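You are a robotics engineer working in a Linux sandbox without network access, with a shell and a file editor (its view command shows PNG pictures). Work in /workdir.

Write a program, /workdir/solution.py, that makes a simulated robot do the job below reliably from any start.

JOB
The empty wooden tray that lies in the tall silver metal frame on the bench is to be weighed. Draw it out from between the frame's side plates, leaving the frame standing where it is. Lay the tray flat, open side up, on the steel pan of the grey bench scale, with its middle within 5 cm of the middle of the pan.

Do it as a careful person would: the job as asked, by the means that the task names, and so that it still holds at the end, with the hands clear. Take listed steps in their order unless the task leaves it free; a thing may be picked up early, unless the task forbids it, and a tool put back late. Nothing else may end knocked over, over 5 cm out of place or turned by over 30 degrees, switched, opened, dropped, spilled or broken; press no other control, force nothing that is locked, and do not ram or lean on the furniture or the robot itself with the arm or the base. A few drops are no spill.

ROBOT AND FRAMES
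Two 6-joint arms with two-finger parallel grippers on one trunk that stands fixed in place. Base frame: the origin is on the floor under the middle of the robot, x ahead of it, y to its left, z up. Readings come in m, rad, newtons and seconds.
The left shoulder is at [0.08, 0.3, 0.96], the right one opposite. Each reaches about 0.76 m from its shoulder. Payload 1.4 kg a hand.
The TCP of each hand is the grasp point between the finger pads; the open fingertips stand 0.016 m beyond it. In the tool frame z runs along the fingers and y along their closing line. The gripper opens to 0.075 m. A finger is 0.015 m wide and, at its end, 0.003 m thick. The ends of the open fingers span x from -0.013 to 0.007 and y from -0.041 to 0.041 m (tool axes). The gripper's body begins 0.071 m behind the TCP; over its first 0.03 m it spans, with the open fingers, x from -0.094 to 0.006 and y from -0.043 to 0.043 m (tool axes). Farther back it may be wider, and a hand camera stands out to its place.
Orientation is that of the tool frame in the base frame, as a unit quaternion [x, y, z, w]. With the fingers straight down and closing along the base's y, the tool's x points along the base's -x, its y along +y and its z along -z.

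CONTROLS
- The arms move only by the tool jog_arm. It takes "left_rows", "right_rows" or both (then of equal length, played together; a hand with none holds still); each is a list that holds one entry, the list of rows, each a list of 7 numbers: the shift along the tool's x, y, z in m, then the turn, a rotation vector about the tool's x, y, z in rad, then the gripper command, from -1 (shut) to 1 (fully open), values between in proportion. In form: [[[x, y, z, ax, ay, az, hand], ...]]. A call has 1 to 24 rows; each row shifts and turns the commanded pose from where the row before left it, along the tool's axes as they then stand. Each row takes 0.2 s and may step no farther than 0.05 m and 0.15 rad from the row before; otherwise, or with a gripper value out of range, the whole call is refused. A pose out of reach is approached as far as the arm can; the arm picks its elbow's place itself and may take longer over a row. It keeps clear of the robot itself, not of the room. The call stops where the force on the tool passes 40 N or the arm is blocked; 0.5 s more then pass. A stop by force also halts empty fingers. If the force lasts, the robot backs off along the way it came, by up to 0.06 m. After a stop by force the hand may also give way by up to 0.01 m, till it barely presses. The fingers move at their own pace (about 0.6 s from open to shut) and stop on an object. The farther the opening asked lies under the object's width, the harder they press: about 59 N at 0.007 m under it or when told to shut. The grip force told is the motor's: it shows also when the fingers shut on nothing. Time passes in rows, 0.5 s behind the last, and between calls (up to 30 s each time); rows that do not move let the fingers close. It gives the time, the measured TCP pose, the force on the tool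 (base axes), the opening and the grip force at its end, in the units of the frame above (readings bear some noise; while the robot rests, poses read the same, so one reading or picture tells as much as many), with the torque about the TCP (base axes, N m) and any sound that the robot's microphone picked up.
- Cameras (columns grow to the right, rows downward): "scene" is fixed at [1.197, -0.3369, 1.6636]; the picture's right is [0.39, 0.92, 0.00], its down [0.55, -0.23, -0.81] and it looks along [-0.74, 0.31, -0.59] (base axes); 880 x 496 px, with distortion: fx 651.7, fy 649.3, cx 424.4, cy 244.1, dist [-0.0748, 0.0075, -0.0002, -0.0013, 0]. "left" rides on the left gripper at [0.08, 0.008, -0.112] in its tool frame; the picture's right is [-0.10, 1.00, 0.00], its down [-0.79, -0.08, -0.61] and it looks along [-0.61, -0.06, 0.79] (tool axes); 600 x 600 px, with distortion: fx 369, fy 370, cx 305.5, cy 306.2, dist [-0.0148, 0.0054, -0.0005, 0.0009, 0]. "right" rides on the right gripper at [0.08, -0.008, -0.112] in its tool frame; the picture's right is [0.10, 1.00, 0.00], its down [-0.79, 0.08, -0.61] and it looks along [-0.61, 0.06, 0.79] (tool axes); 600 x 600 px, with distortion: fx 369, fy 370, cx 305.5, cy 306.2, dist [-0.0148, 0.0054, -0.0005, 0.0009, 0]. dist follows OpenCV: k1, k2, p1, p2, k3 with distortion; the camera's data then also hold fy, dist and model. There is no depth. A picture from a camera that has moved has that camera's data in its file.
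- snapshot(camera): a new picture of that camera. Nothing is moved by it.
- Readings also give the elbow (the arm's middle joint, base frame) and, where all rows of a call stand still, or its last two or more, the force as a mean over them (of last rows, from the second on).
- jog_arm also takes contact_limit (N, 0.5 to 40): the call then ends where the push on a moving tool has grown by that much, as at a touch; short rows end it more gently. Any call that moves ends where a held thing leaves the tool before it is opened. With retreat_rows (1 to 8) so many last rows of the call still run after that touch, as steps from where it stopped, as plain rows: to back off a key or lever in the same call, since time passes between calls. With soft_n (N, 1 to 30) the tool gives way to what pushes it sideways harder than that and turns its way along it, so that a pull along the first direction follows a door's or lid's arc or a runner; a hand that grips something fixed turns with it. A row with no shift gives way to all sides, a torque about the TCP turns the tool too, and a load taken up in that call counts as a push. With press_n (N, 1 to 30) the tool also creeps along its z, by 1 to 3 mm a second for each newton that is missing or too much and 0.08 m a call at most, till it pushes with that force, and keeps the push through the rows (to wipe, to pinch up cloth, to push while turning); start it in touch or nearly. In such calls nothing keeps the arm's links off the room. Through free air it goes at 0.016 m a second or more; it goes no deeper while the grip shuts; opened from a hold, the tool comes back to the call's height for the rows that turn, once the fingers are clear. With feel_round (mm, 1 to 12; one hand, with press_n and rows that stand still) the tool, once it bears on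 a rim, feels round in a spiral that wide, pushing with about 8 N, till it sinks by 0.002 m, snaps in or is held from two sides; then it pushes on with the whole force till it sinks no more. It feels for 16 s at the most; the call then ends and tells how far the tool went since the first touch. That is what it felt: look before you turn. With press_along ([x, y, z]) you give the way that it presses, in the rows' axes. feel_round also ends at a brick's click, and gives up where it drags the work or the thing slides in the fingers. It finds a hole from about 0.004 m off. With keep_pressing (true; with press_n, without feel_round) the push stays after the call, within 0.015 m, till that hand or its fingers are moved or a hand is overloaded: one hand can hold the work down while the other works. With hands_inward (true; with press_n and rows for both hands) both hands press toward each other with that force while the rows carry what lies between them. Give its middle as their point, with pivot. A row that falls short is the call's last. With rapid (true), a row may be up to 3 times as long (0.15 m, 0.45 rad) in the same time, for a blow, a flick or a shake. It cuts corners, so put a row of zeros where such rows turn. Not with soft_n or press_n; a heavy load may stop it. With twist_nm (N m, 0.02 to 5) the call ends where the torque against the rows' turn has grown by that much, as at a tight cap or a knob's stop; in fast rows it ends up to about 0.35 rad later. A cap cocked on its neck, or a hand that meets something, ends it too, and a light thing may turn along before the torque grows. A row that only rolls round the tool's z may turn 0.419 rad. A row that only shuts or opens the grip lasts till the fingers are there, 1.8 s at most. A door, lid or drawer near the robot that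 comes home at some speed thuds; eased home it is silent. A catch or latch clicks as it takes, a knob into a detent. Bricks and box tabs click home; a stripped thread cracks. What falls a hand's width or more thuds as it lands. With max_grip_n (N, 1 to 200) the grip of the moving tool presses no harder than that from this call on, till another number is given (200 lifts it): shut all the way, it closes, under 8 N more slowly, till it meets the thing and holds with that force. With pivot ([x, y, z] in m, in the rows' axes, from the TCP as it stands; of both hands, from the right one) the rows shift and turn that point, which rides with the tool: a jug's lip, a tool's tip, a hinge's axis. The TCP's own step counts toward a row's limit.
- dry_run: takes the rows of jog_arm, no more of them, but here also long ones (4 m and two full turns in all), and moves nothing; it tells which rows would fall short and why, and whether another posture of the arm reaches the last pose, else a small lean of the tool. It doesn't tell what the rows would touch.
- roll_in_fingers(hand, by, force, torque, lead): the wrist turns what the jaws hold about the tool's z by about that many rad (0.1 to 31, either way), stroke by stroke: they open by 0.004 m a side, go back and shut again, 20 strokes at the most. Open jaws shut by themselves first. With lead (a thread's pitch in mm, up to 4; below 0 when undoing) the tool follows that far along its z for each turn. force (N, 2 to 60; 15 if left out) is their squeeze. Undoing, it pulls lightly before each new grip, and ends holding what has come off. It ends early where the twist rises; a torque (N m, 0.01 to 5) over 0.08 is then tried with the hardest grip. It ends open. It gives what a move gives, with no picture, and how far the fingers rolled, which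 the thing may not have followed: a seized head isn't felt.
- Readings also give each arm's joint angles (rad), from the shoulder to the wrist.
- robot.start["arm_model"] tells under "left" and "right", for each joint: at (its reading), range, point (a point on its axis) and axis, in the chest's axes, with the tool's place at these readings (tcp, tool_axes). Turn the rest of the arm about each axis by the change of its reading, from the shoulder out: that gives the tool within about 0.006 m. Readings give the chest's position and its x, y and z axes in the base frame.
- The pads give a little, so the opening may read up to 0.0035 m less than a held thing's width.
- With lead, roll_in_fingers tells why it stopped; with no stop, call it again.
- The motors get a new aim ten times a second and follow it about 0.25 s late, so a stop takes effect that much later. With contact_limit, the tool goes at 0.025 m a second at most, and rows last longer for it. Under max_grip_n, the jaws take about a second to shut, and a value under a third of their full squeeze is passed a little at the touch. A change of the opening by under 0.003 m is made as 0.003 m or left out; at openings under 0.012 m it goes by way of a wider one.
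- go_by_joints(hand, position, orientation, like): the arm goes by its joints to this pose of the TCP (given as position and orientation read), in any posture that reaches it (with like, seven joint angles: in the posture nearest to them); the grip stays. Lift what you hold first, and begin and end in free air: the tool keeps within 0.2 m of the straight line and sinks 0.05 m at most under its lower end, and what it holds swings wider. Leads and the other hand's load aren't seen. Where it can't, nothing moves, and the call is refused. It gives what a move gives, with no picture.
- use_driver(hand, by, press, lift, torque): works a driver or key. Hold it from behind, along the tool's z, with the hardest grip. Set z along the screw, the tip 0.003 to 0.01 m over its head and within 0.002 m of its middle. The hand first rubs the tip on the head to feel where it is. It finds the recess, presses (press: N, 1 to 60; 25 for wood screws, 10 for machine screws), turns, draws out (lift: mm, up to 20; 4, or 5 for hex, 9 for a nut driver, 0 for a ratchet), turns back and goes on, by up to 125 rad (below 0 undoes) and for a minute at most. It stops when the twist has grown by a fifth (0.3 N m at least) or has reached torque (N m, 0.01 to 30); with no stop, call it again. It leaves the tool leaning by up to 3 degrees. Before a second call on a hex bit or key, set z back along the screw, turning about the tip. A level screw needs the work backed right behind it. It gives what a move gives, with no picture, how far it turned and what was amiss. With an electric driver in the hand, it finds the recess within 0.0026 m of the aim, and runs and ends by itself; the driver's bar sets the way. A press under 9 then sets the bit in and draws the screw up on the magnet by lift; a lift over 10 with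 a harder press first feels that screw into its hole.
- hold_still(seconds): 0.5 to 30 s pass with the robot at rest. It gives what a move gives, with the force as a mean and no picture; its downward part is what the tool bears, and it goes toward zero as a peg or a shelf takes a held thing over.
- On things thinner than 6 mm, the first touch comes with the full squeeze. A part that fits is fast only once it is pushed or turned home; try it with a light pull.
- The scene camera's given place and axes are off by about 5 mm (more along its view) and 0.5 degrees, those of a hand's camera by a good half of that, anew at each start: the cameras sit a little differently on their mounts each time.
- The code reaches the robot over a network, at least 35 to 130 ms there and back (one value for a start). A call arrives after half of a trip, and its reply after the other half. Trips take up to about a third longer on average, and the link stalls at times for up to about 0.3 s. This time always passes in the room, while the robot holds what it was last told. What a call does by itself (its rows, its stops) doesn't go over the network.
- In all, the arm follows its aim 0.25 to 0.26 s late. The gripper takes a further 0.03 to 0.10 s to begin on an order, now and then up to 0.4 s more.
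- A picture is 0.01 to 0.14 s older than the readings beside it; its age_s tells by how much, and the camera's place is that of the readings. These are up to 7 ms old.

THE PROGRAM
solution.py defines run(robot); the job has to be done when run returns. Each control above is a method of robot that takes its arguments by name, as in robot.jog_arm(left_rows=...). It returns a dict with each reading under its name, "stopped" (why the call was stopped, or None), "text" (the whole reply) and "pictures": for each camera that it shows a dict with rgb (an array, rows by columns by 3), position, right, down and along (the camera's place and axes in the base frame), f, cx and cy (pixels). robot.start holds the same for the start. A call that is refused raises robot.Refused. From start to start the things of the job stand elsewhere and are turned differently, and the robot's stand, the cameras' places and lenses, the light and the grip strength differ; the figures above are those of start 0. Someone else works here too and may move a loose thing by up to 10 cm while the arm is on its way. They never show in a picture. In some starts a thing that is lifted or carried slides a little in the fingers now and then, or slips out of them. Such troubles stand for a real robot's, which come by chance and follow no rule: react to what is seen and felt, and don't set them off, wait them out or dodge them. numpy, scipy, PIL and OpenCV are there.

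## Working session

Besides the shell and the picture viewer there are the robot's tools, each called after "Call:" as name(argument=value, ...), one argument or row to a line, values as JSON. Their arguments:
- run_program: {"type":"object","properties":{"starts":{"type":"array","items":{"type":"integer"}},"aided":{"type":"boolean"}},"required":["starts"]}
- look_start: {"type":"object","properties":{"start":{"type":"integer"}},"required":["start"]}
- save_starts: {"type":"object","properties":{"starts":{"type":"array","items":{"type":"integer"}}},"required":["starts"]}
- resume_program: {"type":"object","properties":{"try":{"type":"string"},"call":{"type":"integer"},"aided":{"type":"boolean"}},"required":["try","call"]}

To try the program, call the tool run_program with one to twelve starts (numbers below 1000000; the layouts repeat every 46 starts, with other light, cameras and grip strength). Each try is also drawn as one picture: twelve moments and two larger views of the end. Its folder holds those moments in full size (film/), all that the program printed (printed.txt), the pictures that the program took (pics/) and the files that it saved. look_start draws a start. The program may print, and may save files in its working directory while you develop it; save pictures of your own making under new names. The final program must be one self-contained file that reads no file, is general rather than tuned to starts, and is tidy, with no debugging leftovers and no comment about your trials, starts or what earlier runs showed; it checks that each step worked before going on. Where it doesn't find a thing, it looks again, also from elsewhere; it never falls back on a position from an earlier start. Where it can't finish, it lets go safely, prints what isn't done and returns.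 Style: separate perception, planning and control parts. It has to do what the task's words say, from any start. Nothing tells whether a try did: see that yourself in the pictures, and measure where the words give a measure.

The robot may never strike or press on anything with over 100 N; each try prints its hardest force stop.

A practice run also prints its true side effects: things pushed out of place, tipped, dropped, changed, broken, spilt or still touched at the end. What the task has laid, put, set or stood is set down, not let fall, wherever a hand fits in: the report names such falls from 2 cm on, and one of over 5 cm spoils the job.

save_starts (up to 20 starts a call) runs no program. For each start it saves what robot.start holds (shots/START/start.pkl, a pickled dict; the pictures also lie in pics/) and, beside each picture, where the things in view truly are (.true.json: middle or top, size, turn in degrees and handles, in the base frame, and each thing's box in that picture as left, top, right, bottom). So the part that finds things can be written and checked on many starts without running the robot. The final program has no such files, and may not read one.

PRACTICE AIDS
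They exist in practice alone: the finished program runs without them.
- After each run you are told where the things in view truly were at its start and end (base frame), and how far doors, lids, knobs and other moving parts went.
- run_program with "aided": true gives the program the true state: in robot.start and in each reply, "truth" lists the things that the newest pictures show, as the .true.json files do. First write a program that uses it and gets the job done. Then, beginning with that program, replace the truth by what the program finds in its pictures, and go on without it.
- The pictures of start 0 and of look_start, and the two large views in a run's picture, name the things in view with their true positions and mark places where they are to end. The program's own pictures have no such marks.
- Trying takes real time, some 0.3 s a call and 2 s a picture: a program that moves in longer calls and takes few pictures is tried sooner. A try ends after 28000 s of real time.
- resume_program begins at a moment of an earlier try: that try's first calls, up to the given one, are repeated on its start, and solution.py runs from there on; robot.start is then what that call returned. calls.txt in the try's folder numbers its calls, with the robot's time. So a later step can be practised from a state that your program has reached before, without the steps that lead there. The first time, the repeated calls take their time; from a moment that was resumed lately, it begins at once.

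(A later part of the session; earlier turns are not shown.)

```bash
cd /workdir/dev; ls; wc -l parts/*; cat mk.sh; cat parts/a_geom.py
```

```text
a.jpg
b.jpg
bound.pkl
cal.py
cf.txt
cs.txt
dbg.py
e1.py
e2.py
e3.py
e4.py
expbase.py
fault.py
lg.sh
lib.py
mk.sh
mm.py
mont.py
o1.txt
o2.txt
o3.txt
o4.txt
o5.txt
o6.txt
parts
parts_v1
parts_v2
parts_v3
parts_v4
reach.py
rp.py
sh2.py
sheet.py
sheet0.jpg
sheet12.jpg
sheet18.jpg
sheet24.jpg
sheet30.jpg
sheet6.jpg
t1.py
t10.py
t11.py
t12.py
t12s.py
t13.py
t14.py
t15.py
t16.py
t17.py
t2.py
t3.py
t4.py
t5.py
t6.py
t7.py
t8.py
t9.py
tab.py
vis.py
x1.py
x2.py
  190 parts/a_geom.py
  472 parts/b_perc.py
  451 parts/c_plan.py
  177 parts/d_ctrl.py
  325 parts/e_job.py
 1615 total
#!/bin/bash
cd /workdir/dev
if [ "$1" = final ]; then cat parts/*.py | grep -v '# DEBUG$' > ../solution.py; else cat parts/*.py fault.py dbg.py > ../solution.py; fi
python3 -m py_compile ../solution.py && wc -l ../solution.py
"""Draw the empty tray out of the metal frame and lay it on the pan of the bench scale.

Parts: geometry (poses and the shapes of the things), perception (model edges fitted to the
pictures), planning (arm kinematics, clearances, choice of grasp), control (one class for each
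hand) and the job, which puts them together and checks each step.
"""
import collections
import itertools

import cv2
import numpy as np
from scipy.spatial import ConvexHull
from scipy.spatial.transform import Rotation

# ======================================================================================
# Geometry
# ======================================================================================

BENCH_TOP = 0.88
TRAY_HALF = np.array([0.125, 0.073, 0.0135])
TRAY_WALL = 0.005
LEDGE_HEIGHT = 0.004           # the frame's ledges hold the tray this far over the bench
FRAME_HALF = np.array([0.066, 0.082])
FRAME_HEIGHT = 0.33
PAN_HALF = np.array([0.143, 0.123])
PAN_HEIGHT = 0.105
FINGERS_DOWN = np.diag([-1.0, 1.0, -1.0])


def turn(vector):
    """Rotation matrix of a rotation vector."""
    return cv2.Rodrigues(np.asarray(vector, float))[0]


def turn_vector(matrix):
    return Rotation.from_matrix(matrix).as_rotvec()


def pose(position=(0, 0, 0), rotation=None):
    matrix = np.eye(4)
    matrix[:3, 3] = position
    if rotation is not None:
        matrix[:3, :3] = rotation
    return matrix


def flat_pose(x, y, z, yaw):
    return pose((x, y, z), turn((0, 0, yaw)))


def inverse(matrix):
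    return pose(-matrix[:3, :3].T @ matrix[:3, 3], matrix[:3, :3].T)


def apply(matrix, points):
    return np.asarray(points, float) @ matrix[:3, :3].T + matrix[:3, 3]


def shifted(matrix, shift):
    return pose(matrix[:3, 3] + shift, matrix[:3, :3])


def yaw_of(matrix):
    return float(np.arctan2(matrix[1, 0], matrix[0, 0]))


def levelled(place, height):
    return flat_pose(place[0, 3], place[1, 3], height, yaw_of(place))


def gap_between(first, second):
    """Distance and angle between two poses."""
    return (float(np.linalg.norm(second[:3, 3] - first[:3, 3])),
            float(np.linalg.norm(turn_vector(second[:3, :3] @ first[:3, :3].T))))


def blend(first, second, part):
    """The pose that lies this part of the straight way from one pose to another."""
    swing = turn_vector(second[:3, :3] @ first[:3, :3].T)
    return pose(first[:3, 3] + part * (second[:3, 3] - first[:3, 3]), turn(part * swing) @ first[:3, :3])


class Bias:
    """What the readings of a tool's pose are off by: nothing, until it has been seen."""

    def __init__(self):
        self.forget()

    def forget(self):
        self.offset, self.twist, self.known = np.zeros(3), np.eye(3), False

    def learn(self, read, seen):
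        self.offset, self.twist, self.known = seen[:3, 3] - read[:3, 3], seen[:3, :3] @ read[:3, :3].T, True

    def true_pose(self, read):
        return pose(read[:3, 3] + self.offset, self.twist @ read[:3, :3])

    def read_poses(self, tools):
        reads = np.array(tools)
        reads[:, :3, :3], reads[:, :3, 3] = self.twist.T @ reads[:, :3, :3], reads[:, :3, 3] - self.offset
        return reads


class Solid:
    """A convex body, known by its faces and its edges."""

    def __init__(self, corners):
        self.corners = np.asarray(corners, float)
        self.planes = np.unique(ConvexHull(self.corners).equations.round(7), axis=0)
        self.edges = list(self._edges())

    def _edges(self):
        """Each edge as its two ends and the normals of the two faces that meet in it."""
        on_face = np.abs(self.corners @ self.planes[:, :3].T + self.planes[:, 3]) < 1e-5
        for i, j in itertools.combinations(range(len(self.corners)), 2):
            faces = np.flatnonzero(on_face[i] & on_face[j])
            if len(faces) == 2:
                yield self.corners[i], self.corners[j], self.planes[faces[0], :3], self.planes[faces[1], :3]

    def distance(self, points):
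        """How far points lie outside (a lower bound near the edges); below 0 inside."""
        return (points @ self.planes[:, :3].T + self.planes[:, 3]).max(axis=-1)

    def hides(self, eye, points, grown):
        """Which points lie behind this body, grown by a margin, as seen from the eye."""
        at_eye = self.planes[:, :3] @ eye + self.planes[:, 3] - grown
        rate = (points - eye) @ self.planes[:, :3].T
        crossing = -at_eye / np.where(np.abs(rate) < 1e-12, 1e-12, rate)
        enters = np.where(rate <= -1e-12, crossing, 0.0).max(axis=1)
        leaves = np.where(rate > -1e-12, crossing, 1.0).min(axis=1)
        return np.maximum(enters, 0.0) < np.minimum(leaves, 1.0)


def box(xs, ys, zs):
    return Solid(list(itertools.product(xs, ys, zs)))


def column(middle, radius, zs):
    return Solid([(middle[0] + radius * np.cos(angle), middle[1] + radius * np.sin(angle), z)
                  for angle in np.arange(12) * np.pi / 6 for z in zs])


def tray_solids():
    """Walls and ribbed floor, about the tray's middle, x along its length."""
    a, b, h = TRAY_HALF
    solids = [box((-a, a), (-b, b), (-h, -0.004))]
    for s in (1, -1):
        solids.append(box((-a, a), (s * b, s * (b - TRAY_WALL)), (-h, h)))
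        solids.append(box((s * a, s * (a - TRAY_WALL)), (-b, b), (-h, h)))
    return solids


def frame_solids():
    """Head, side plates and their tapered flanges, about the middle of the foot, x along the slot."""
    a, b = FRAME_HALF
    solids = [box((-0.032, 0.032), (-0.046, 0.046), (0.277, FRAME_HEIGHT))]
    for s in (1, -1):
        solids.append(box((-0.04, 0.04), (s * 0.061, s * b), (0.275, FRAME_HEIGHT)))
        solids.append(box((-a, a), (s * (b - 0.005), s * b), (0.0, 0.273)))
        for e in (1, -1):
            outline = ((b, 0.03), (b - 0.005, 0.03), (b - 0.046, 0.273), (b, 0.273))
            solids.append(Solid([(e * x, s * y, z) for x in (a - 0.004, a) for y, z in outline]))
    return solids


def scale_solids():
    """Pan, housing, display and its round post, about the middle of the pan's top, x toward the post."""
    a, b = PAN_HALF
    profile = ((-0.231, -0.09), (-0.231, -0.066), (-0.147, -0.016), (0.15, -0.016), (0.15, -0.09))
    return [box((-a, a), (-b, b), (-0.009, 0.0)),
            Solid([(x, y, z) for x, z in profile for y in (-0.12, 0.12)]),
            box((0.156, 0.186), (-0.088, 0.088), (0.159, 0.251)),
            column((0.172, 0.0), 0.014, (-0.09, 0.159))]


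def gripper_solids(opening):
    """Body and flared fingers in the tool frame."""
    solids = [box((-0.094, 0.006), (-0.043, 0.043), (-0.16, -0.071))]
    for s in (1, -1):
        sections = (((-0.008, 0.007), 0.003, 0.016), ((-0.019, 0.008), 0.006, 0.0), ((-0.052, 0.011), 0.022, -0.05))
        solids.append(Solid([(x, s * (opening / 2 + y), z) for xs, thick, z in sections
                             for x in xs for y in (0, thick)]))
        solids.append(box((-0.088, 0.011), (s * opening / 2, s * (opening / 2 + 0.023)), (-0.072, -0.052)))
    return solids


TRAY, FRAME, SCALE = tray_solids(), frame_solids(), scale_solids()
SCALE_SCREEN = box((0.153, 0.156), (-0.076, 0.076), (0.172, 0.242))
TRAY_BLOCK = box(*[(-h, h) for h in TRAY_HALF])
FRAME_BLOCK = box(*[(-h, h) for h in FRAME_HALF], (0.0, FRAME_HEIGHT))
```

```bash
cd /workdir/dev; cat parts/c_plan.py
```

```text
# ======================================================================================
# Planning
# ======================================================================================

COMFORT = 0.04                 # a clearance beyond which nothing more is gained
JOINT_RESERVE = 0.03           # rad kept free of the joints' limits while a hand's bias is not known
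FRAME_MARGIN = 0.008           # extra room for the frame, which has to stay put
HALF_OUT = 0.081               # reaching this deep into the frame, the tray still lies safely on the bench
WHOLLY_OUT = -0.018
FIRST_LIFT = 0.035
HOVER = 0.04                   # height over the pan at which carrying ends
POST_GAP = 0.008               # the tray's aim lies this far from the pan's middle, away from the post
PINCH_DEPTH = 0.019            # the fingertips reach this far under the rim
PITCHES = np.radians([25, 38, 49, 52, 55])
SHORTFALLS = (0.015, 0.04, 0.07, 0.1, 0.13, 0.16, 0.2, 0.25)
PAN_MARGIN = 0.04              # the tray's middle is never set down nearer to the pan's edge
WELL_CENTRED = 0.032           # a tray farther than this from the pan's middle is taken up again

BENCH = box((0.27, 1.5), (-1.5, 1.5), (0.6, BENCH_TOP))
STAND = box((-0.15, 0.155), (-0.43, 0.43), (0.6, 0.855))
MAST = box((-0.09, -0.026), (-0.032, 0.032), (0.85, 1.8))

# Balls (x, y, z, radius) that cover the half-open hand with its camera, and the tray.
HAND_BALLS = np.array([(x, s * y, z, radius) for x, y, z, radius in (
    (0.0, 0.018, 0.008, 0.008), (-0.014, 0.02, -0.025, 0.017), (-0.083, 0.03, -0.058, 0.01),
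    (0.0, 0.03, -0.062, 0.012), (-0.079, 0.03, -0.088, 0.015), (-0.009, 0.03, -0.088, 0.015),
    (-0.044, 0.012, -0.105, 0.04), (0.04, 0.006, -0.125, 0.014), (0.084, 0.009, -0.123, 0.022)) for s in (1, -1)])
TRAY_BALLS = np.array([(x, y, 0.0, TRAY_HALF[2]) for i, x in enumerate(np.linspace(-0.115, 0.115, 10))
                       for j, y in enumerate(np.linspace(-0.063, 0.063, 6)) if i in (0, 9) or j in (0, 5)])

# One hand's pose on the tray, with the costs of hovering over each spot and of setting the tray down there.
Hold = collections.namedtuple("Hold", "side grip over onto")
Route = collections.namedtuple("Route", "poses cost least")


def tools_at(stances):
    """Tool poses for rows of (x, y, z, heading, forward pitch), the closing line lying level."""
    stances = np.asarray(stances, float).reshape(-1, 5)
    tools = np.tile(np.eye(4), (len(stances), 1, 1))
    tools[:, :3, :3] = Rotation.from_euler("ZY", stances[:, 3:] * (1, -1)).as_matrix() @ FINGERS_DOWN
    tools[:, :3, 3] = stances[:, :3]
    return tools


def stance_of(tool):
    heading = np.arctan2(-tool[0, 1], tool[1, 1])
    ahead = tool[0, 2] * np.cos(heading) + tool[1, 2] * np.sin(heading)
    return np.r_[tool[:3, 3], heading, np.arctan2(ahead, -tool[2, 2])]


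def dot(first, second):
    return (first * second).sum(axis=-1)


def carried(places, balls):
    """Balls given in a thing's own axes, for each of its poses."""
    middles = balls[:, :3] @ places[:, :3, :3].transpose(0, 2, 1) + places[:, None, :3, 3]
    return np.concatenate([middles, np.broadcast_to(balls[:, 3:], middles.shape[:2] + (1,))], axis=2)


def gap_to_solids(balls, solids, place=np.eye(4)):
    middles = apply(inverse(place), balls[..., :3])
    return np.min([(solid.distance(middles) - balls[..., 3]).min(axis=1) for solid in solids], axis=0)


def gap_to_balls(balls, others):
    distances = np.linalg.norm(balls[:, :, None, :3] - others[:, None, :, :3], axis=3)
    return (distances - balls[:, :, None, 3] - others[:, None, :, 3]).min(axis=(1, 2))


def gap_to_rod(balls, one_end, other_end, radius):
    one_end, span = (np.reshape(v, (-1, 1, 3)) for v in (one_end, other_end - one_end))
    offsets = balls[..., :3] - one_end
    part = np.clip(dot(offsets, span) / dot(span, span), 0, 1)
    return (np.linalg.norm(offsets - part[..., None] * span, axis=2) - balls[..., 3]).min(axis=1) - radius


class Arm:
    """Closed-form kinematics of a turret, three hinges in its upright plane and two wrist joints."""

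    def __init__(self, start, side):
        model, moving = start["arm_model"][side], [0, 1, 3, 4, 5, 6]
        chest = pose(start["chest position"], np.array(start["chest axes"], float).T)
        points = apply(chest, model["point"])[moving]
        axes = np.array(model["axis"])[moving] @ chest[:3, :3].T
        tool = chest @ pose(model["tcp"], np.array(model["tool_axes"], float).T)
        wrist = points[5] + axes[5] * dot(axes[5], points[4] - points[5])
        self.turret = np.r_[points[0, :2], points[1, 2]]
        self.lengths = np.linalg.norm(np.diff([self.turret, *points[1:4], wrist], axis=0), axis=1)
        self.wrist = apply(inverse(tool), wrist)
        self.ranges = np.array(model["range"])[moving] - np.array(model["at"])[moving, None]
        self.bias = Bias()
        self.first_angles, own_axes, _, _ = self._solve(tool[None])
        self.signs = np.sign(dot(own_axes[0], axes))
        self.rest = self._held_out(0.29, 0.11, np.radians(50), np.radians(25))
        self.lookout = self._held_out(0.24, 0.2, np.radians(-25), np.radians(35))

    def _held_out(self, ahead, up, outward, pitch):
        """The tool's pose before the turret when that is swung outward by an angle."""
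        heading = np.sign(self.turret[1]) * outward
        return tools_at([*(self.turret + turn((0, 0, heading)) @ (ahead, 0, up)), heading, pitch])[0]

    def _solve(self, tools):
        """Angles and axes of the joints, (shoulder, elbow, knuckle, wrist), and the reach to spare."""
        tools = self.bias.read_poses(tools)
        offset, upper, fore, link = self.lengths
        fingers = tools[:, :3, 2]
        wrist = tools[:, :3, :3] @ self.wrist + tools[:, :3, 3]
        azimuth = np.arctan2(wrist[:, 1] - self.turret[1], wrist[:, 0] - self.turret[0])
        ahead = np.stack([np.cos(azimuth), np.sin(azimuth), 0 * azimuth], axis=1)
        up = np.broadcast_to([0, 0, 1.0], ahead.shape)
        across = np.cross(up, ahead)

        def lean(vectors):
            return np.arctan2(dot(vectors, ahead), vectors[:, 2])

        def leaning(angles):
            return np.sin(angles)[:, None] * ahead + np.cos(angles)[:, None] * up

        shoulder = self.turret + offset * ahead
        knuckle = wrist - link * leaning(lean(fingers))
        span = np.linalg.norm(knuckle - shoulder, axis=1)
        first = lean(knuckle - shoulder) - np.arccos(np.clip(
            (upper ** 2 + span ** 2 - fore ** 2) / (2 * upper * span), -1, 1))
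        elbow = shoulder + upper * leaning(first)
        second, third = lean(knuckle - elbow), lean(fingers)
        swing_axis = np.cross(leaning(third), across)
        angles = [azimuth, first, second - first, third - second, np.arcsin(np.clip(dot(fingers, across), -1, 1)),
                  np.arctan2(dot(tools[:, :3, 1], swing_axis), -dot(tools[:, :3, 0], swing_axis))]
        return (np.stack(angles, axis=1), np.stack([up, across, across, across, swing_axis, fingers], axis=1),
                (shoulder, elbow, knuckle, wrist), upper + fore - span)

    def posture(self, tools):
        """The joints' room (as metres), the reach to spare, the arm's four corners and its balls."""
        angles, axes, corners, reach = self._solve(tools)
        change = self.signs * ((angles - self.first_angles + np.pi) % (2 * np.pi) - np.pi)
        play = np.minimum(change - self.ranges[:, 0], self.ranges[:, 1] - change).min(axis=1)
        play -= 0.0 if self.bias.known else JOINT_RESERVE
        _, elbow, knuckle, wrist = corners
        middles = [elbow, (2 * elbow + knuckle) / 3, (elbow + 2 * knuckle) / 3, knuckle,
                   *(wrist + along * axes[:, 4] for along in (-0.035, 0.035, 0.06))]
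        radii = np.broadcast_to(np.array([0.05, 0.035, 0.035, 0.045, 0.04, 0.04, 0.038])[:, None], (len(tools), 7, 1))
        return 0.2 * play, reach, corners, np.concatenate([np.stack(middles, axis=1), radii], axis=2)

    def outline(self, tools):
        """Balls round the hand and the whole arm, with the margin that the robot keeps at its wrists."""
        _, _, (shoulder, elbow, _, _), arm = self.posture(tools)
        arm[:, 4:6, 3] += 0.011
        upper = np.c_[(shoulder + elbow) / 2, np.full(len(tools), 0.05)]
        return np.concatenate([carried(tools, HAND_BALLS), arm, upper[:, None]], axis=1)

    def solids(self, tool):
        """The links as rough solids in the base frame, to tell what they hide from a camera."""
        corners = [corner[0] for corner in self._solve(tool[None])[2]] + [apply(tool, (-0.044, 0, -0.1))]
        star = 0.05 * np.r_[np.eye(3), -np.eye(3)]
        return [Solid(np.r_[a + star, b + star]) for a, b in zip(corners, corners[1:])]


def crowding(room):
    """0 where all clearances are comfortable, 1 for each that is used up, far more beyond that."""
    return (np.maximum(1 - room / COMFORT, 0) ** 2 + 40 * np.maximum(-room / COMFORT, 0)).sum(axis=-1)


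def price(room):
    """The crowding, or infinity where something would touch."""
    return np.where(room.min(axis=-1) > -0.003, crowding(room), np.inf)


def grip_choices():
    """Tool poses in the tray's frame that pinch a wall at its rim, the hand leaning along the wall."""
    stances = []
    for quarter, side, pitch in itertools.product(range(4), (1, -1), PITCHES):
        length, width = TRAY_HALF[:2] if quarter % 2 == 0 else TRAY_HALF[1::-1]
        rear = -length + max(0.021, TRAY_WALL + 0.016 * np.tan(pitch))
        height = TRAY_HALF[2] - PINCH_DEPTH + 0.016 * np.cos(pitch) + 0.007 * np.sin(pitch)
        for along in (rear, rear / 2, 0.0):
            point = turn((0, 0, quarter * np.pi / 2)) @ (along, side * (width - TRAY_WALL / 2), height)
            stances.append([*point, quarter * np.pi / 2, pitch])
    return tools_at(stances)


def way_in(tray, grip):
    """Tool poses from which a hand looks at the tray: one that shows all of it, and one just over the grip."""
    *_, heading, pitch = stance_of(grip)
    forward, point = turn((0, 0, heading))[:, 0], grip[:3, 3]
    behind = np.abs(forward) @ TRAY_HALF + forward @ point
    far = [*(point - (0.06 + behind / 2) * forward + (0, 0, 0.08)), heading, min(pitch, 1.05 - 4.2 * behind)]
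    near = [*(point - 0.012 * forward + (0, 0, 0.036)), heading, pitch]
    return tray @ tools_at([far, near])


def way_clear(tool):
    """Where an opened hand is off the tray's wall."""
    return shifted(tool, turn((0, 0, stance_of(tool)[3])) @ (-0.004, 0, 0.045))


def depth_in_frame(layout):
    """How far the tray reaches into the slot from the robot's side; below 0 if it lies before or beside it."""
    in_frame = inverse(layout.frame) @ layout.tray
    along = apply(in_frame, TRAY_BLOCK.corners)[:, 0]
    beside = abs(in_frame[1, 3]) > FRAME_HALF[1] or along.min() > FRAME_HALF[0]
    return -np.inf if beside else along.max() + FRAME_HALF[0]


def drawn(layout, depth):
    """The tray's pose when pulled toward the robot till it reaches no deeper than this into the frame."""
    return shifted(layout.tray, -layout.frame[:3, 0] * max(0.0, depth_in_frame(layout) - depth))


def pickup_way(layout):
    """The tray's poses where each hand takes it, where it comes free, and where carrying begins."""
    out = drawn(layout, WHOLLY_OUT)
    return [layout.tray, drawn(layout, HALF_OUT), out, shifted(out, (0, 0, FIRST_LIFT))]


def off_centre(layout):
    """How far the tray's middle lies from the pan's; infinite if it isn't up there."""
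    x, y, z = apply(inverse(layout.scale), layout.tray[:3, 3])
    return float(np.hypot(x, y)) if z > 0 else np.inf


def hovering(tray):
    """Where carrying ends, for a tray that is to be set down at this pose."""
    toward_robot = -tray[:2, 3] / np.linalg.norm(tray[:2, 3])
    return shifted(tray, (*0.02 * toward_robot, HOVER))


def subdivided(poses, parts):
    return np.array([blend(a, b, k / parts) for a, b in zip(poses, poses[1:]) for k in range(parts)] + [poses[-1]])


def alike(grips, others):
    return list(grips) == list(others) and all(gap_between(grips[side], others[side])[0] < 0.02 for side in grips)


class Spots:
    """Poses of the tray at the pan, on it or short of it, with their costs: best central, square and little turned."""

    def __init__(self, layout, turrets):
        middle = np.array([-POST_GAP, 0.0])
        ways = apply(inverse(layout.scale), [*turrets, np.mean(turrets, axis=0)])[:, :2]
        aims = [middle] + [middle + short * way / np.linalg.norm(way) for way in ways for short in SHORTFALLS]
        xs, ys, yaws = np.array([(*aim, yaw) for aim in aims for yaw in np.radians(np.arange(-180, 180, 10))]).T
        self.places = layout.scale @ np.array([flat_pose(x, y, TRAY_HALF[2], yaw) for x, y, yaw in zip(xs, ys, yaws)])
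        self.hovers = np.array([hovering(place) for place in self.places])
        self.central = np.hypot(xs, ys) < WELL_CENTRED - 0.005
        self.on_pan = (np.abs(np.c_[xs, ys]) < PAN_HALF - PAN_MARGIN).all(axis=1)
        turned = np.abs((yaws + yaw_of(layout.scale) - yaw_of(layout.tray) + np.pi) % (2 * np.pi) - np.pi)
        beside_frame = gap_to_solids(carried(self.places, TRAY_BALLS), [FRAME_BLOCK], layout.frame)
        self.costs = (price(beside_frame[:, None] - 0.02) + 0.3 * np.abs(np.sin(2 * yaws)) + 0.2 * np.abs(np.sin(yaws))
                      + 0.2 * turned + 20 * np.hypot(xs, ys) + 0.6 * ~self.central)

    def costs_for(self, holds):
        """One hand sets the tray down on the pan; two do so in its middle, or one leaves the rest to the other."""
        if len(holds) == 1:
            return np.where(self.on_pan, self.costs + holds[0].over + holds[0].onto, np.inf)
        alone = self.costs_for([self.finisher(holds)]).min()
        return self.costs + sum(hold.over for hold in holds) + np.where(
            self.central, sum(hold.onto for hold in holds), alone)

    def finisher(self, holds):
        return min(holds, key=lambda hold: self.costs_for([hold]).min())


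def best_route(start, goal, room_at, pitch_scatter):
    """A short and roomy way between two tool poses: its poses, its cost and its least clearance."""
    ends, random = np.array([stance_of(start), stance_of(goal)]), np.random.default_rng(0)
    weights = np.array([1, 1, 1, 0.15, 0.03 / pitch_scatter])
    scatter = np.array([0.09, 0.09, 0.05, 0.5, pitch_scatter])
    knots, steps = np.linspace(0, 1, 5), np.linspace(0, 1, 33)
    between = np.array([np.interp(steps, knots, unit) for unit in np.eye(5)]).T
    bends = np.sin(np.pi * np.outer(knots, [1, 2, 3])) / [1, 2, 3]

    def judged(routes):
        stances = between @ routes
        room = room_at(tools_at(stances)).reshape(len(routes), len(steps), -1)
        lengths = np.linalg.norm(np.diff(stances, axis=1) * weights, axis=2)
        crowded = crowding(room)
        costs = (lengths * (1 + 2 * (crowded[:, 1:] + crowded[:, :-1]))).sum(axis=1)
        return costs + 0.05 * crowded[:, 1:-1].max(axis=1), room[:, 1:-1].min(axis=(1, 2))

    best = (ends[0] + np.outer(knots, ends[1] - ends[0]))[None]
    costs, least = judged(best)
    for size in np.geomspace(1.0, 0.08, 12) if least[0] < COMFORT else ():
        changes = bends @ random.normal(size=(60, 3, 5)) * scatter * size
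        tried = best[random.integers(len(best), size=len(changes))] + changes
        best, costs, least = (np.concatenate(pair) for pair in zip((best, costs, least), (tried, *judged(tried))))
        best, costs, least = (values[np.argsort(costs)[:5]] for values in (best, costs, least))
    return Route(list(tools_at(best[0, 1:-1])) + [goal], float(costs[0]), float(least[0]))


class Planner:
    """Chooses hands, grips and routes by the room that they leave to the things and to the robot."""

    def __init__(self, start):
        self.arms = {side: Arm(start, side) for side in ("left", "right")}

    def arm_room(self, side, tools, layout, grip=None, free=True):
        """One arm's clearances, a row for each tool pose.

        With a grip the tray rides with the tool. Unless `free`, the hand is at the tray and the
        tray is at what bears it, so those gaps don't count.
        """
        play, reach, (shoulder, elbow, _, _), arm = self.arms[side].posture(tools)
        hand = carried(tools, HAND_BALLS)
        tray = hand[:, :0] if grip is None else carried(tools @ inverse(grip), TRAY_BALLS)
        outer = np.concatenate([hand, tray, arm[:, 4:]], axis=1)
        loose = np.concatenate([hand, arm] + [tray] * free, axis=1)
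        gaps = [play, 2 * (reach - 0.005), gap_to_rod(outer, shoulder, elbow, 0.047), gap_to_solids(outer, [MAST]),
                gap_to_solids(outer, [STAND]), gap_to_solids(loose[:, 2:], [BENCH])]
        for name, other in self.arms.items():
            top = 0.0 if name == side else 0.15
            gaps.append(gap_to_rod(outer, other.turret - (0, 0, 0.11), other.turret + (0, 0, top), 0.055))
        if layout.frame is not None:
            gaps.append(gap_to_solids(loose, [FRAME_BLOCK], layout.frame) - FRAME_MARGIN)
        if layout.scale is not None:
            gaps.append(gap_to_solids(loose, SCALE[:2], layout.scale))
            gaps.append(gap_to_solids(np.concatenate([loose, tray], axis=1), SCALE[2:], layout.scale))
        if layout.tray is not None and grip is None and free:
            gaps.append(gap_to_solids(loose, [TRAY_BLOCK], layout.tray))
        return np.stack(gaps, axis=1)

    def apart(self, tools):
        """The gap between the two arms, for each side's tool poses."""
        return gap_to_balls(*(self.arms[side].outline(poses) for side, poses in tools.items()))

    def empty_route(self, side, tools, goal, layout):
        """The way of an empty hand, from where both tools are, while the other arm holds still."""
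        def room_at(poses):
            both = {name: poses if name == side else tool[None] for name, tool in tools.items()}
            return np.column_stack([self.arm_room(side, poses, layout), self.apart(both)])

        return best_route(tools[side], goal, room_at, 0.25)

    def laden_room(self, grips, trays, layout, free=True):
        tools = {side: trays @ grip for side, grip in grips.items()}
        gaps = [self.arm_room(side, tools[side], layout, grip, free) for side, grip in grips.items()]
        return np.column_stack(gaps + [self.apart(tools)] if len(grips) == 2 else gaps)

    def laden_route(self, grips, idle, start, goal, layout):
        """The way of the held tray; `idle` has the tool's pose of an arm that holds still meanwhile."""
        down = pose(rotation=FINGERS_DOWN)

        def room_at(poses):
            trays = poses @ down
            gaps = [self.laden_room(grips, trays, layout)]
            for side, tool in idle.items():
                moving = [self.arms[name].outline(trays @ grip) for name, grip in grips.items()]
                gaps.append(gap_to_balls(np.concatenate([carried(trays, TRAY_BALLS), *moving], axis=1),
                                         self.arms[side].outline(tool[None])))
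            return np.column_stack(gaps)

        route = best_route(start @ down, goal @ down, room_at, 0.04)
        return route._replace(poses=[place @ down for place in route.poses])

    def pickup_cost(self, side, grip, way, layout):
        """The cost of taking the tray at the first pose of a way and going with it to the last."""
        if (way[0] @ grip)[2, 2] > -0.3:
            return np.inf
        room = np.r_[self.arm_room(side, way_in(way[0], grip), layout, free=False),
                     self.arm_room(side, way @ grip, layout, grip, free=False)]
        return price(room.min(axis=0))

    def spots(self, layout):
        return Spots(layout, [arm.turret for arm in self.arms.values()])

    def hold(self, side, grip, spots, layout, leeway=0.0):
        over, onto = (price(self.arm_room(side, places @ grip, layout, grip, free=False) + leeway)
                      for places in (spots.hovers, spots.places))
        return Hold(side, grip, over, np.maximum(onto - np.minimum(over, 100), 0))

    def holds(self, way, spots, layout):
        """Each hold with which a hand can go this way with the tray, and the cost of that."""
        costs = [(self.pickup_cost(side, grip, way, layout), side, grip)
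                 for side, grip in itertools.product(self.arms, grip_choices())]
        return [(cost, self.hold(side, grip, spots, layout)) for cost, side, grip in costs if np.isfinite(cost)]

    def best_spot(self, holds, spots):
        """The cost and the number of the best spot for these holds."""
        costs = spots.costs_for(holds)
        likely = np.argsort(costs)[:40]
        costs = costs[likely]
        if len(holds) == 2 and np.isfinite(costs[0]):
            costs += price(self.apart({hold.side: spots.hovers[likely] @ hold.grip for hold in holds})[:, None])
        return costs.min(), likely[costs.argmin()]

    def landing(self, grips, layout):
        """Where to bring the held tray, with the sides that let go before it is set down; None if there's no place."""
        spots = self.spots(layout)
        for leeway in (0.0, 0.01):
            holds = [self.hold(side, grip, spots, layout, leeway) for side, grip in grips.items()]
            cost, best = self.best_spot(holds, spots)
            if np.isfinite(cost):
                helpers = [hold.side for hold in holds if hold is not spots.finisher(holds)]
                return spots.places[best], [] if spots.central[best] else helpers
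        return None

    def refuges(self, grips, layout):
        """Places on the bench beside the frame where the held tray could be left, the roomiest first."""
        places = layout.frame @ np.array([flat_pose(x, y, TRAY_HALF[2], yaw) for x, y, yaw in itertools.product(
            (-0.1, -0.07), np.arange(-0.4, 0.41, 0.04), np.radians(np.arange(-180, 180, 15)))])
        balls = carried(places, TRAY_BALLS)
        beside = [gap_to_solids(balls, solids, where) - 0.015
                  for solids, where in (([FRAME_BLOCK], layout.frame), (SCALE, layout.scale))]
        costs = price(np.column_stack([self.laden_room(grips, places, layout, free=False), *beside]))
        return places[np.argsort(costs)[:np.isfinite(costs).sum()]]

    def one_handed(self, way, spots, layout):
        return [(cost, [hold]) for cost, hold in self.holds(subdivided(way, 3), spots, layout)]

    def two_handed(self, way, spots, layout):
        """Pairs of holds of which the first draws the tray half out and the second then joins in."""
        shared, pairs = subdivided(way[1:], 3), []
        for (cost, first), (more, second) in itertools.product(self.holds(subdivided(way, 3), spots, layout),
                                                               self.holds(shared, spots, layout)):
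            if first.side != second.side:
                gaps = self.apart({first.side: np.r_[shared[[0, 0]], shared] @ first.grip,
                                   second.side: np.r_[way_in(shared[0], second.grip), shared @ second.grip]})
                pairs.append((cost + more + price(gaps.min(keepdims=True)), [first, second]))
        return [(cost, holds) for cost, holds in pairs if np.isfinite(cost)]

    def choose(self, layout, shunned=()):
        """The best grips by side, in the order of taking the tray, or None; those like the shunned ones come last.

        On its way from the bench the tray may pass over the floor, so both hands carry it if they can.
        """
        way, spots = pickup_way(layout), self.spots(layout)
        kinds = [self.two_handed, self.one_handed]
        for kind in kinds if np.isinf(off_centre(layout)) else kinds[::-1]:
            options = []
            for cost, holds in kind(way, spots, layout):
                grips = {hold.side: hold.grip for hold in holds}
                spot_cost, best = self.best_spot(holds, spots)
                lever = np.linalg.norm(np.mean([hold.grip[:2, 3] for hold in holds], axis=0))
                options.append((cost + spot_cost + 5 * lever + sum(alike(grips, old) for old in shunned), grips, best))
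            tried, routed = [], []
            for cost, grips, best in sorted(options, key=lambda option: option[0]):
                if np.isinf(cost) or len(routed) == 3 or len(tried) == 8:
                    break
                if not any(alike(grips, old) for old in tried):
                    tried.append(grips)
                    idle = {side: arm.rest for side, arm in self.arms.items() if side not in grips}
                    route = self.laden_route(grips, idle, way[-1], spots.hovers[best], layout)
                    print("   option", round(cost, 2), round(route.cost, 2), round(route.least, 3), [(side, stance_of(grip).round(2)) for side, grip in grips.items()], apply(inverse(layout.scale), spots.places[best][:3, 3]).round(3), round(yaw_of(spots.places[best]), 2))  # DEBUG
                    if route.least > -0.003:
                        routed.append((cost + route.cost, grips))
            if routed:
                return min(routed, key=lambda option: option[0])[1]
        return None
```

```bash
cd /workdir/dev; cat parts/d_ctrl.py
```

```text
# ======================================================================================
# Control
# ======================================================================================

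BRISK, CAREFUL, SLOW = 0.03, 0.02, 0.01        # m for each row
SHUT, HALF_OPEN = -1.0, -0.1
MOST_ROWS = 24
STAR = 0.03 * np.r_[np.eye(3), -np.eye(3)]     # points round a tool; the wider, the more its turn is trusted


class Setback(Exception):
    """A step did not do what it was meant to do."""


class Drop(Setback):
    """The tray has left all fingers, at about this place."""

    def __init__(self, place):
        super().__init__("the tray slipped out of the fingers")
        self.place = place


class Drive:
    """Plays rows on one arm, or on both together, and keeps the newest readings."""

    def __init__(self, robot):
        self.robot, self.reading = robot, robot.start

    def play(self, rows):
        for first in range(0, max(map(len, rows.values())), MOST_ROWS):
            try:
                self.reading = self.robot.jog_arm(**{f"{side}_rows": [own[first:first + MOST_ROWS]]
                                                     for side, own in rows.items()})
            except self.robot.Refused as refusal:
                raise Setback(f"a move was refused ({refusal})") from refusal
            if self.reading["stopped"]:
                raise Setback(f"a move {self.reading['stopped']}")


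class Mover:
    """Something with a `pose` in the room that its `hands` move as one body."""

    def play(self, rows):
        self.drive.play(rows)

    def step_to(self, goal, pace):
        """One straight move by what lies between the present pose and the goal."""
        here = self.pose
        mounts = {hand: inverse(here) @ hand.pose for hand in self.hands}
        distance, angle = np.max([gap_between(here @ mount, goal @ mount) for mount in mounts.values()], axis=0)
        count = int(max(distance / pace, angle / (4 * pace))) + 1
        way = subdivided([here, goal], count)
        self.play({hand.side: hand.rows_through(way @ mount) for hand, mount in mounts.items()})

    def move_to(self, goal, pace):
        """A straight move, and a second one for what the soft joints left undone."""
        self.step_to(goal, pace)
        distance, angle = gap_between(self.pose, goal)
        if distance > 0.003 or angle > 0.02:
            self.step_to(goal, pace)

    def set_fingers(self, value):
        for hand in self.hands:
            hand.fingers = value
        self.drive.play({hand.side: hand.rows_through([hand.pose] * 5) for hand in self.hands})


class Hand(Mover):
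    """One tool, allowing for what its readings are off by."""

    def __init__(self, drive, side, bias):
        self.drive, self.side, self.bias, self.hands = drive, side, bias, [self]
        self.fingers = HALF_OPEN

    @property
    def read_pose(self):
        position, orientation = (self.drive.reading[f"{self.side}_{name}"] for name in ("position", "orientation"))
        return pose(position, Rotation.from_quat(orientation).as_matrix())

    @property
    def pose(self):
        """The best estimate of where the tool truly is."""
        return self.bias.true_pose(self.read_pose)

    @property
    def opening(self):
        return self.drive.reading[f"{self.side}_opening"]

    def rows_through(self, tools):
        reads = self.bias.read_poses(tools)
        changes = [inverse(one) @ other for one, other in zip(reads, reads[1:])]
        return [[*map(float, np.r_[change[:3, 3], turn_vector(change[:3, :3])]), self.fingers] for change in changes]

    def pinch(self):
        """Shut the fingers; tells whether they hold something as thick as the tray's wall."""
        self.set_fingers(SHUT)
        return 0.001 < self.opening < TRAY_WALL + 0.002


class Load(Mover):
    """The tray while one hand or both hold it.

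    It is moved as a level slab that lies as low as its lowest corner. `hang` is the tray's pose in
    that slab, `grips` are the tools' poses on the slab by side, and `lost` has the grip on the tray
    of a hand that slipped off while the other held on.
    """

    def __init__(self, drive, all_hands):
        self.drive, self.all_hands = drive, all_hands
        self.grips, self.lost, self.hang = {}, {}, np.eye(4)

    @property
    def hands(self):
        return [self.all_hands[side] for side in self.grips]

    @property
    def pose(self):
        """The slab's pose that suits all hands best."""
        own = np.concatenate([apply(grip, STAR) for grip in self.grips.values()])
        now = np.concatenate([apply(hand.pose, STAR) for hand in self.hands])
        rotation = Rotation.align_vectors(now - now.mean(axis=0), own - own.mean(axis=0))[0].as_matrix()
        return pose(now.mean(axis=0) - rotation @ own.mean(axis=0), rotation)

    @property
    def tray(self):
        return self.pose @ self.hang

    @property
    def height(self):
        return np.mean([hand.pose[2, 3] for hand in self.hands])

    def add(self, hand, tray):
        """This hand has closed on the tray, which is at this pose."""
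        self.hang, self.lost = self.hang if self.grips else np.eye(4), {}
        self.grips[hand.side] = self.hang @ inverse(tray) @ hand.pose

    def is_seen_at(self, tray):
        slab = levelled(tray, apply(tray, TRAY_BLOCK.corners)[:, 2].min() + TRAY_HALF[2])
        self.grips = {hand.side: inverse(slab) @ hand.pose for hand in self.hands}
        self.hang = inverse(slab) @ tray

    def check(self):
        """Raise a setback if fingers have closed on nothing."""
        empty = [hand.side for hand in self.hands if hand.opening < 0.001]
        if len(empty) == len(self.grips):
            place, self.grips, self.lost = self.tray, {}, {}
            raise Drop(place)
        for side in empty:
            self.lost = {side: inverse(self.hang) @ self.grips.pop(side)}
            raise Setback(f"the {side} hand slipped off the tray")

    def play(self, rows):
        try:
            self.drive.play(rows)
        finally:
            self.check()

    def lower_until_borne(self, depth):
        """Go down in short steps till the hands no longer follow, then ease off to where the tray came to lie."""
        step, command, poses, heights = 0.007, self.pose, [self.pose], [self.height]
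        while heights[0] - heights[-1] < depth:
            goal = shifted(poses[-1], (0, 0, -step))
            self.step_to(goal, step / 2)
            command = command @ inverse(poses[-1]) @ goal
            poses.append(self.pose)
            heights.append(self.height)
            if len(heights) > 3 and heights[-4] - heights[-1] < step:
                print("   borne", ((heights[0] - np.array(heights)) * 1e3).round(1))  # DEBUG
                self.step_to(poses[-1] @ inverse(command) @ shifted(poses[-3], (0, 0, -step / 2)), step)
                return
        raise Setback("nothing took the tray's weight")

    def release(self):
        self.set_fingers(HALF_OPEN)
        self.grips, self.lost = {}, {}
```

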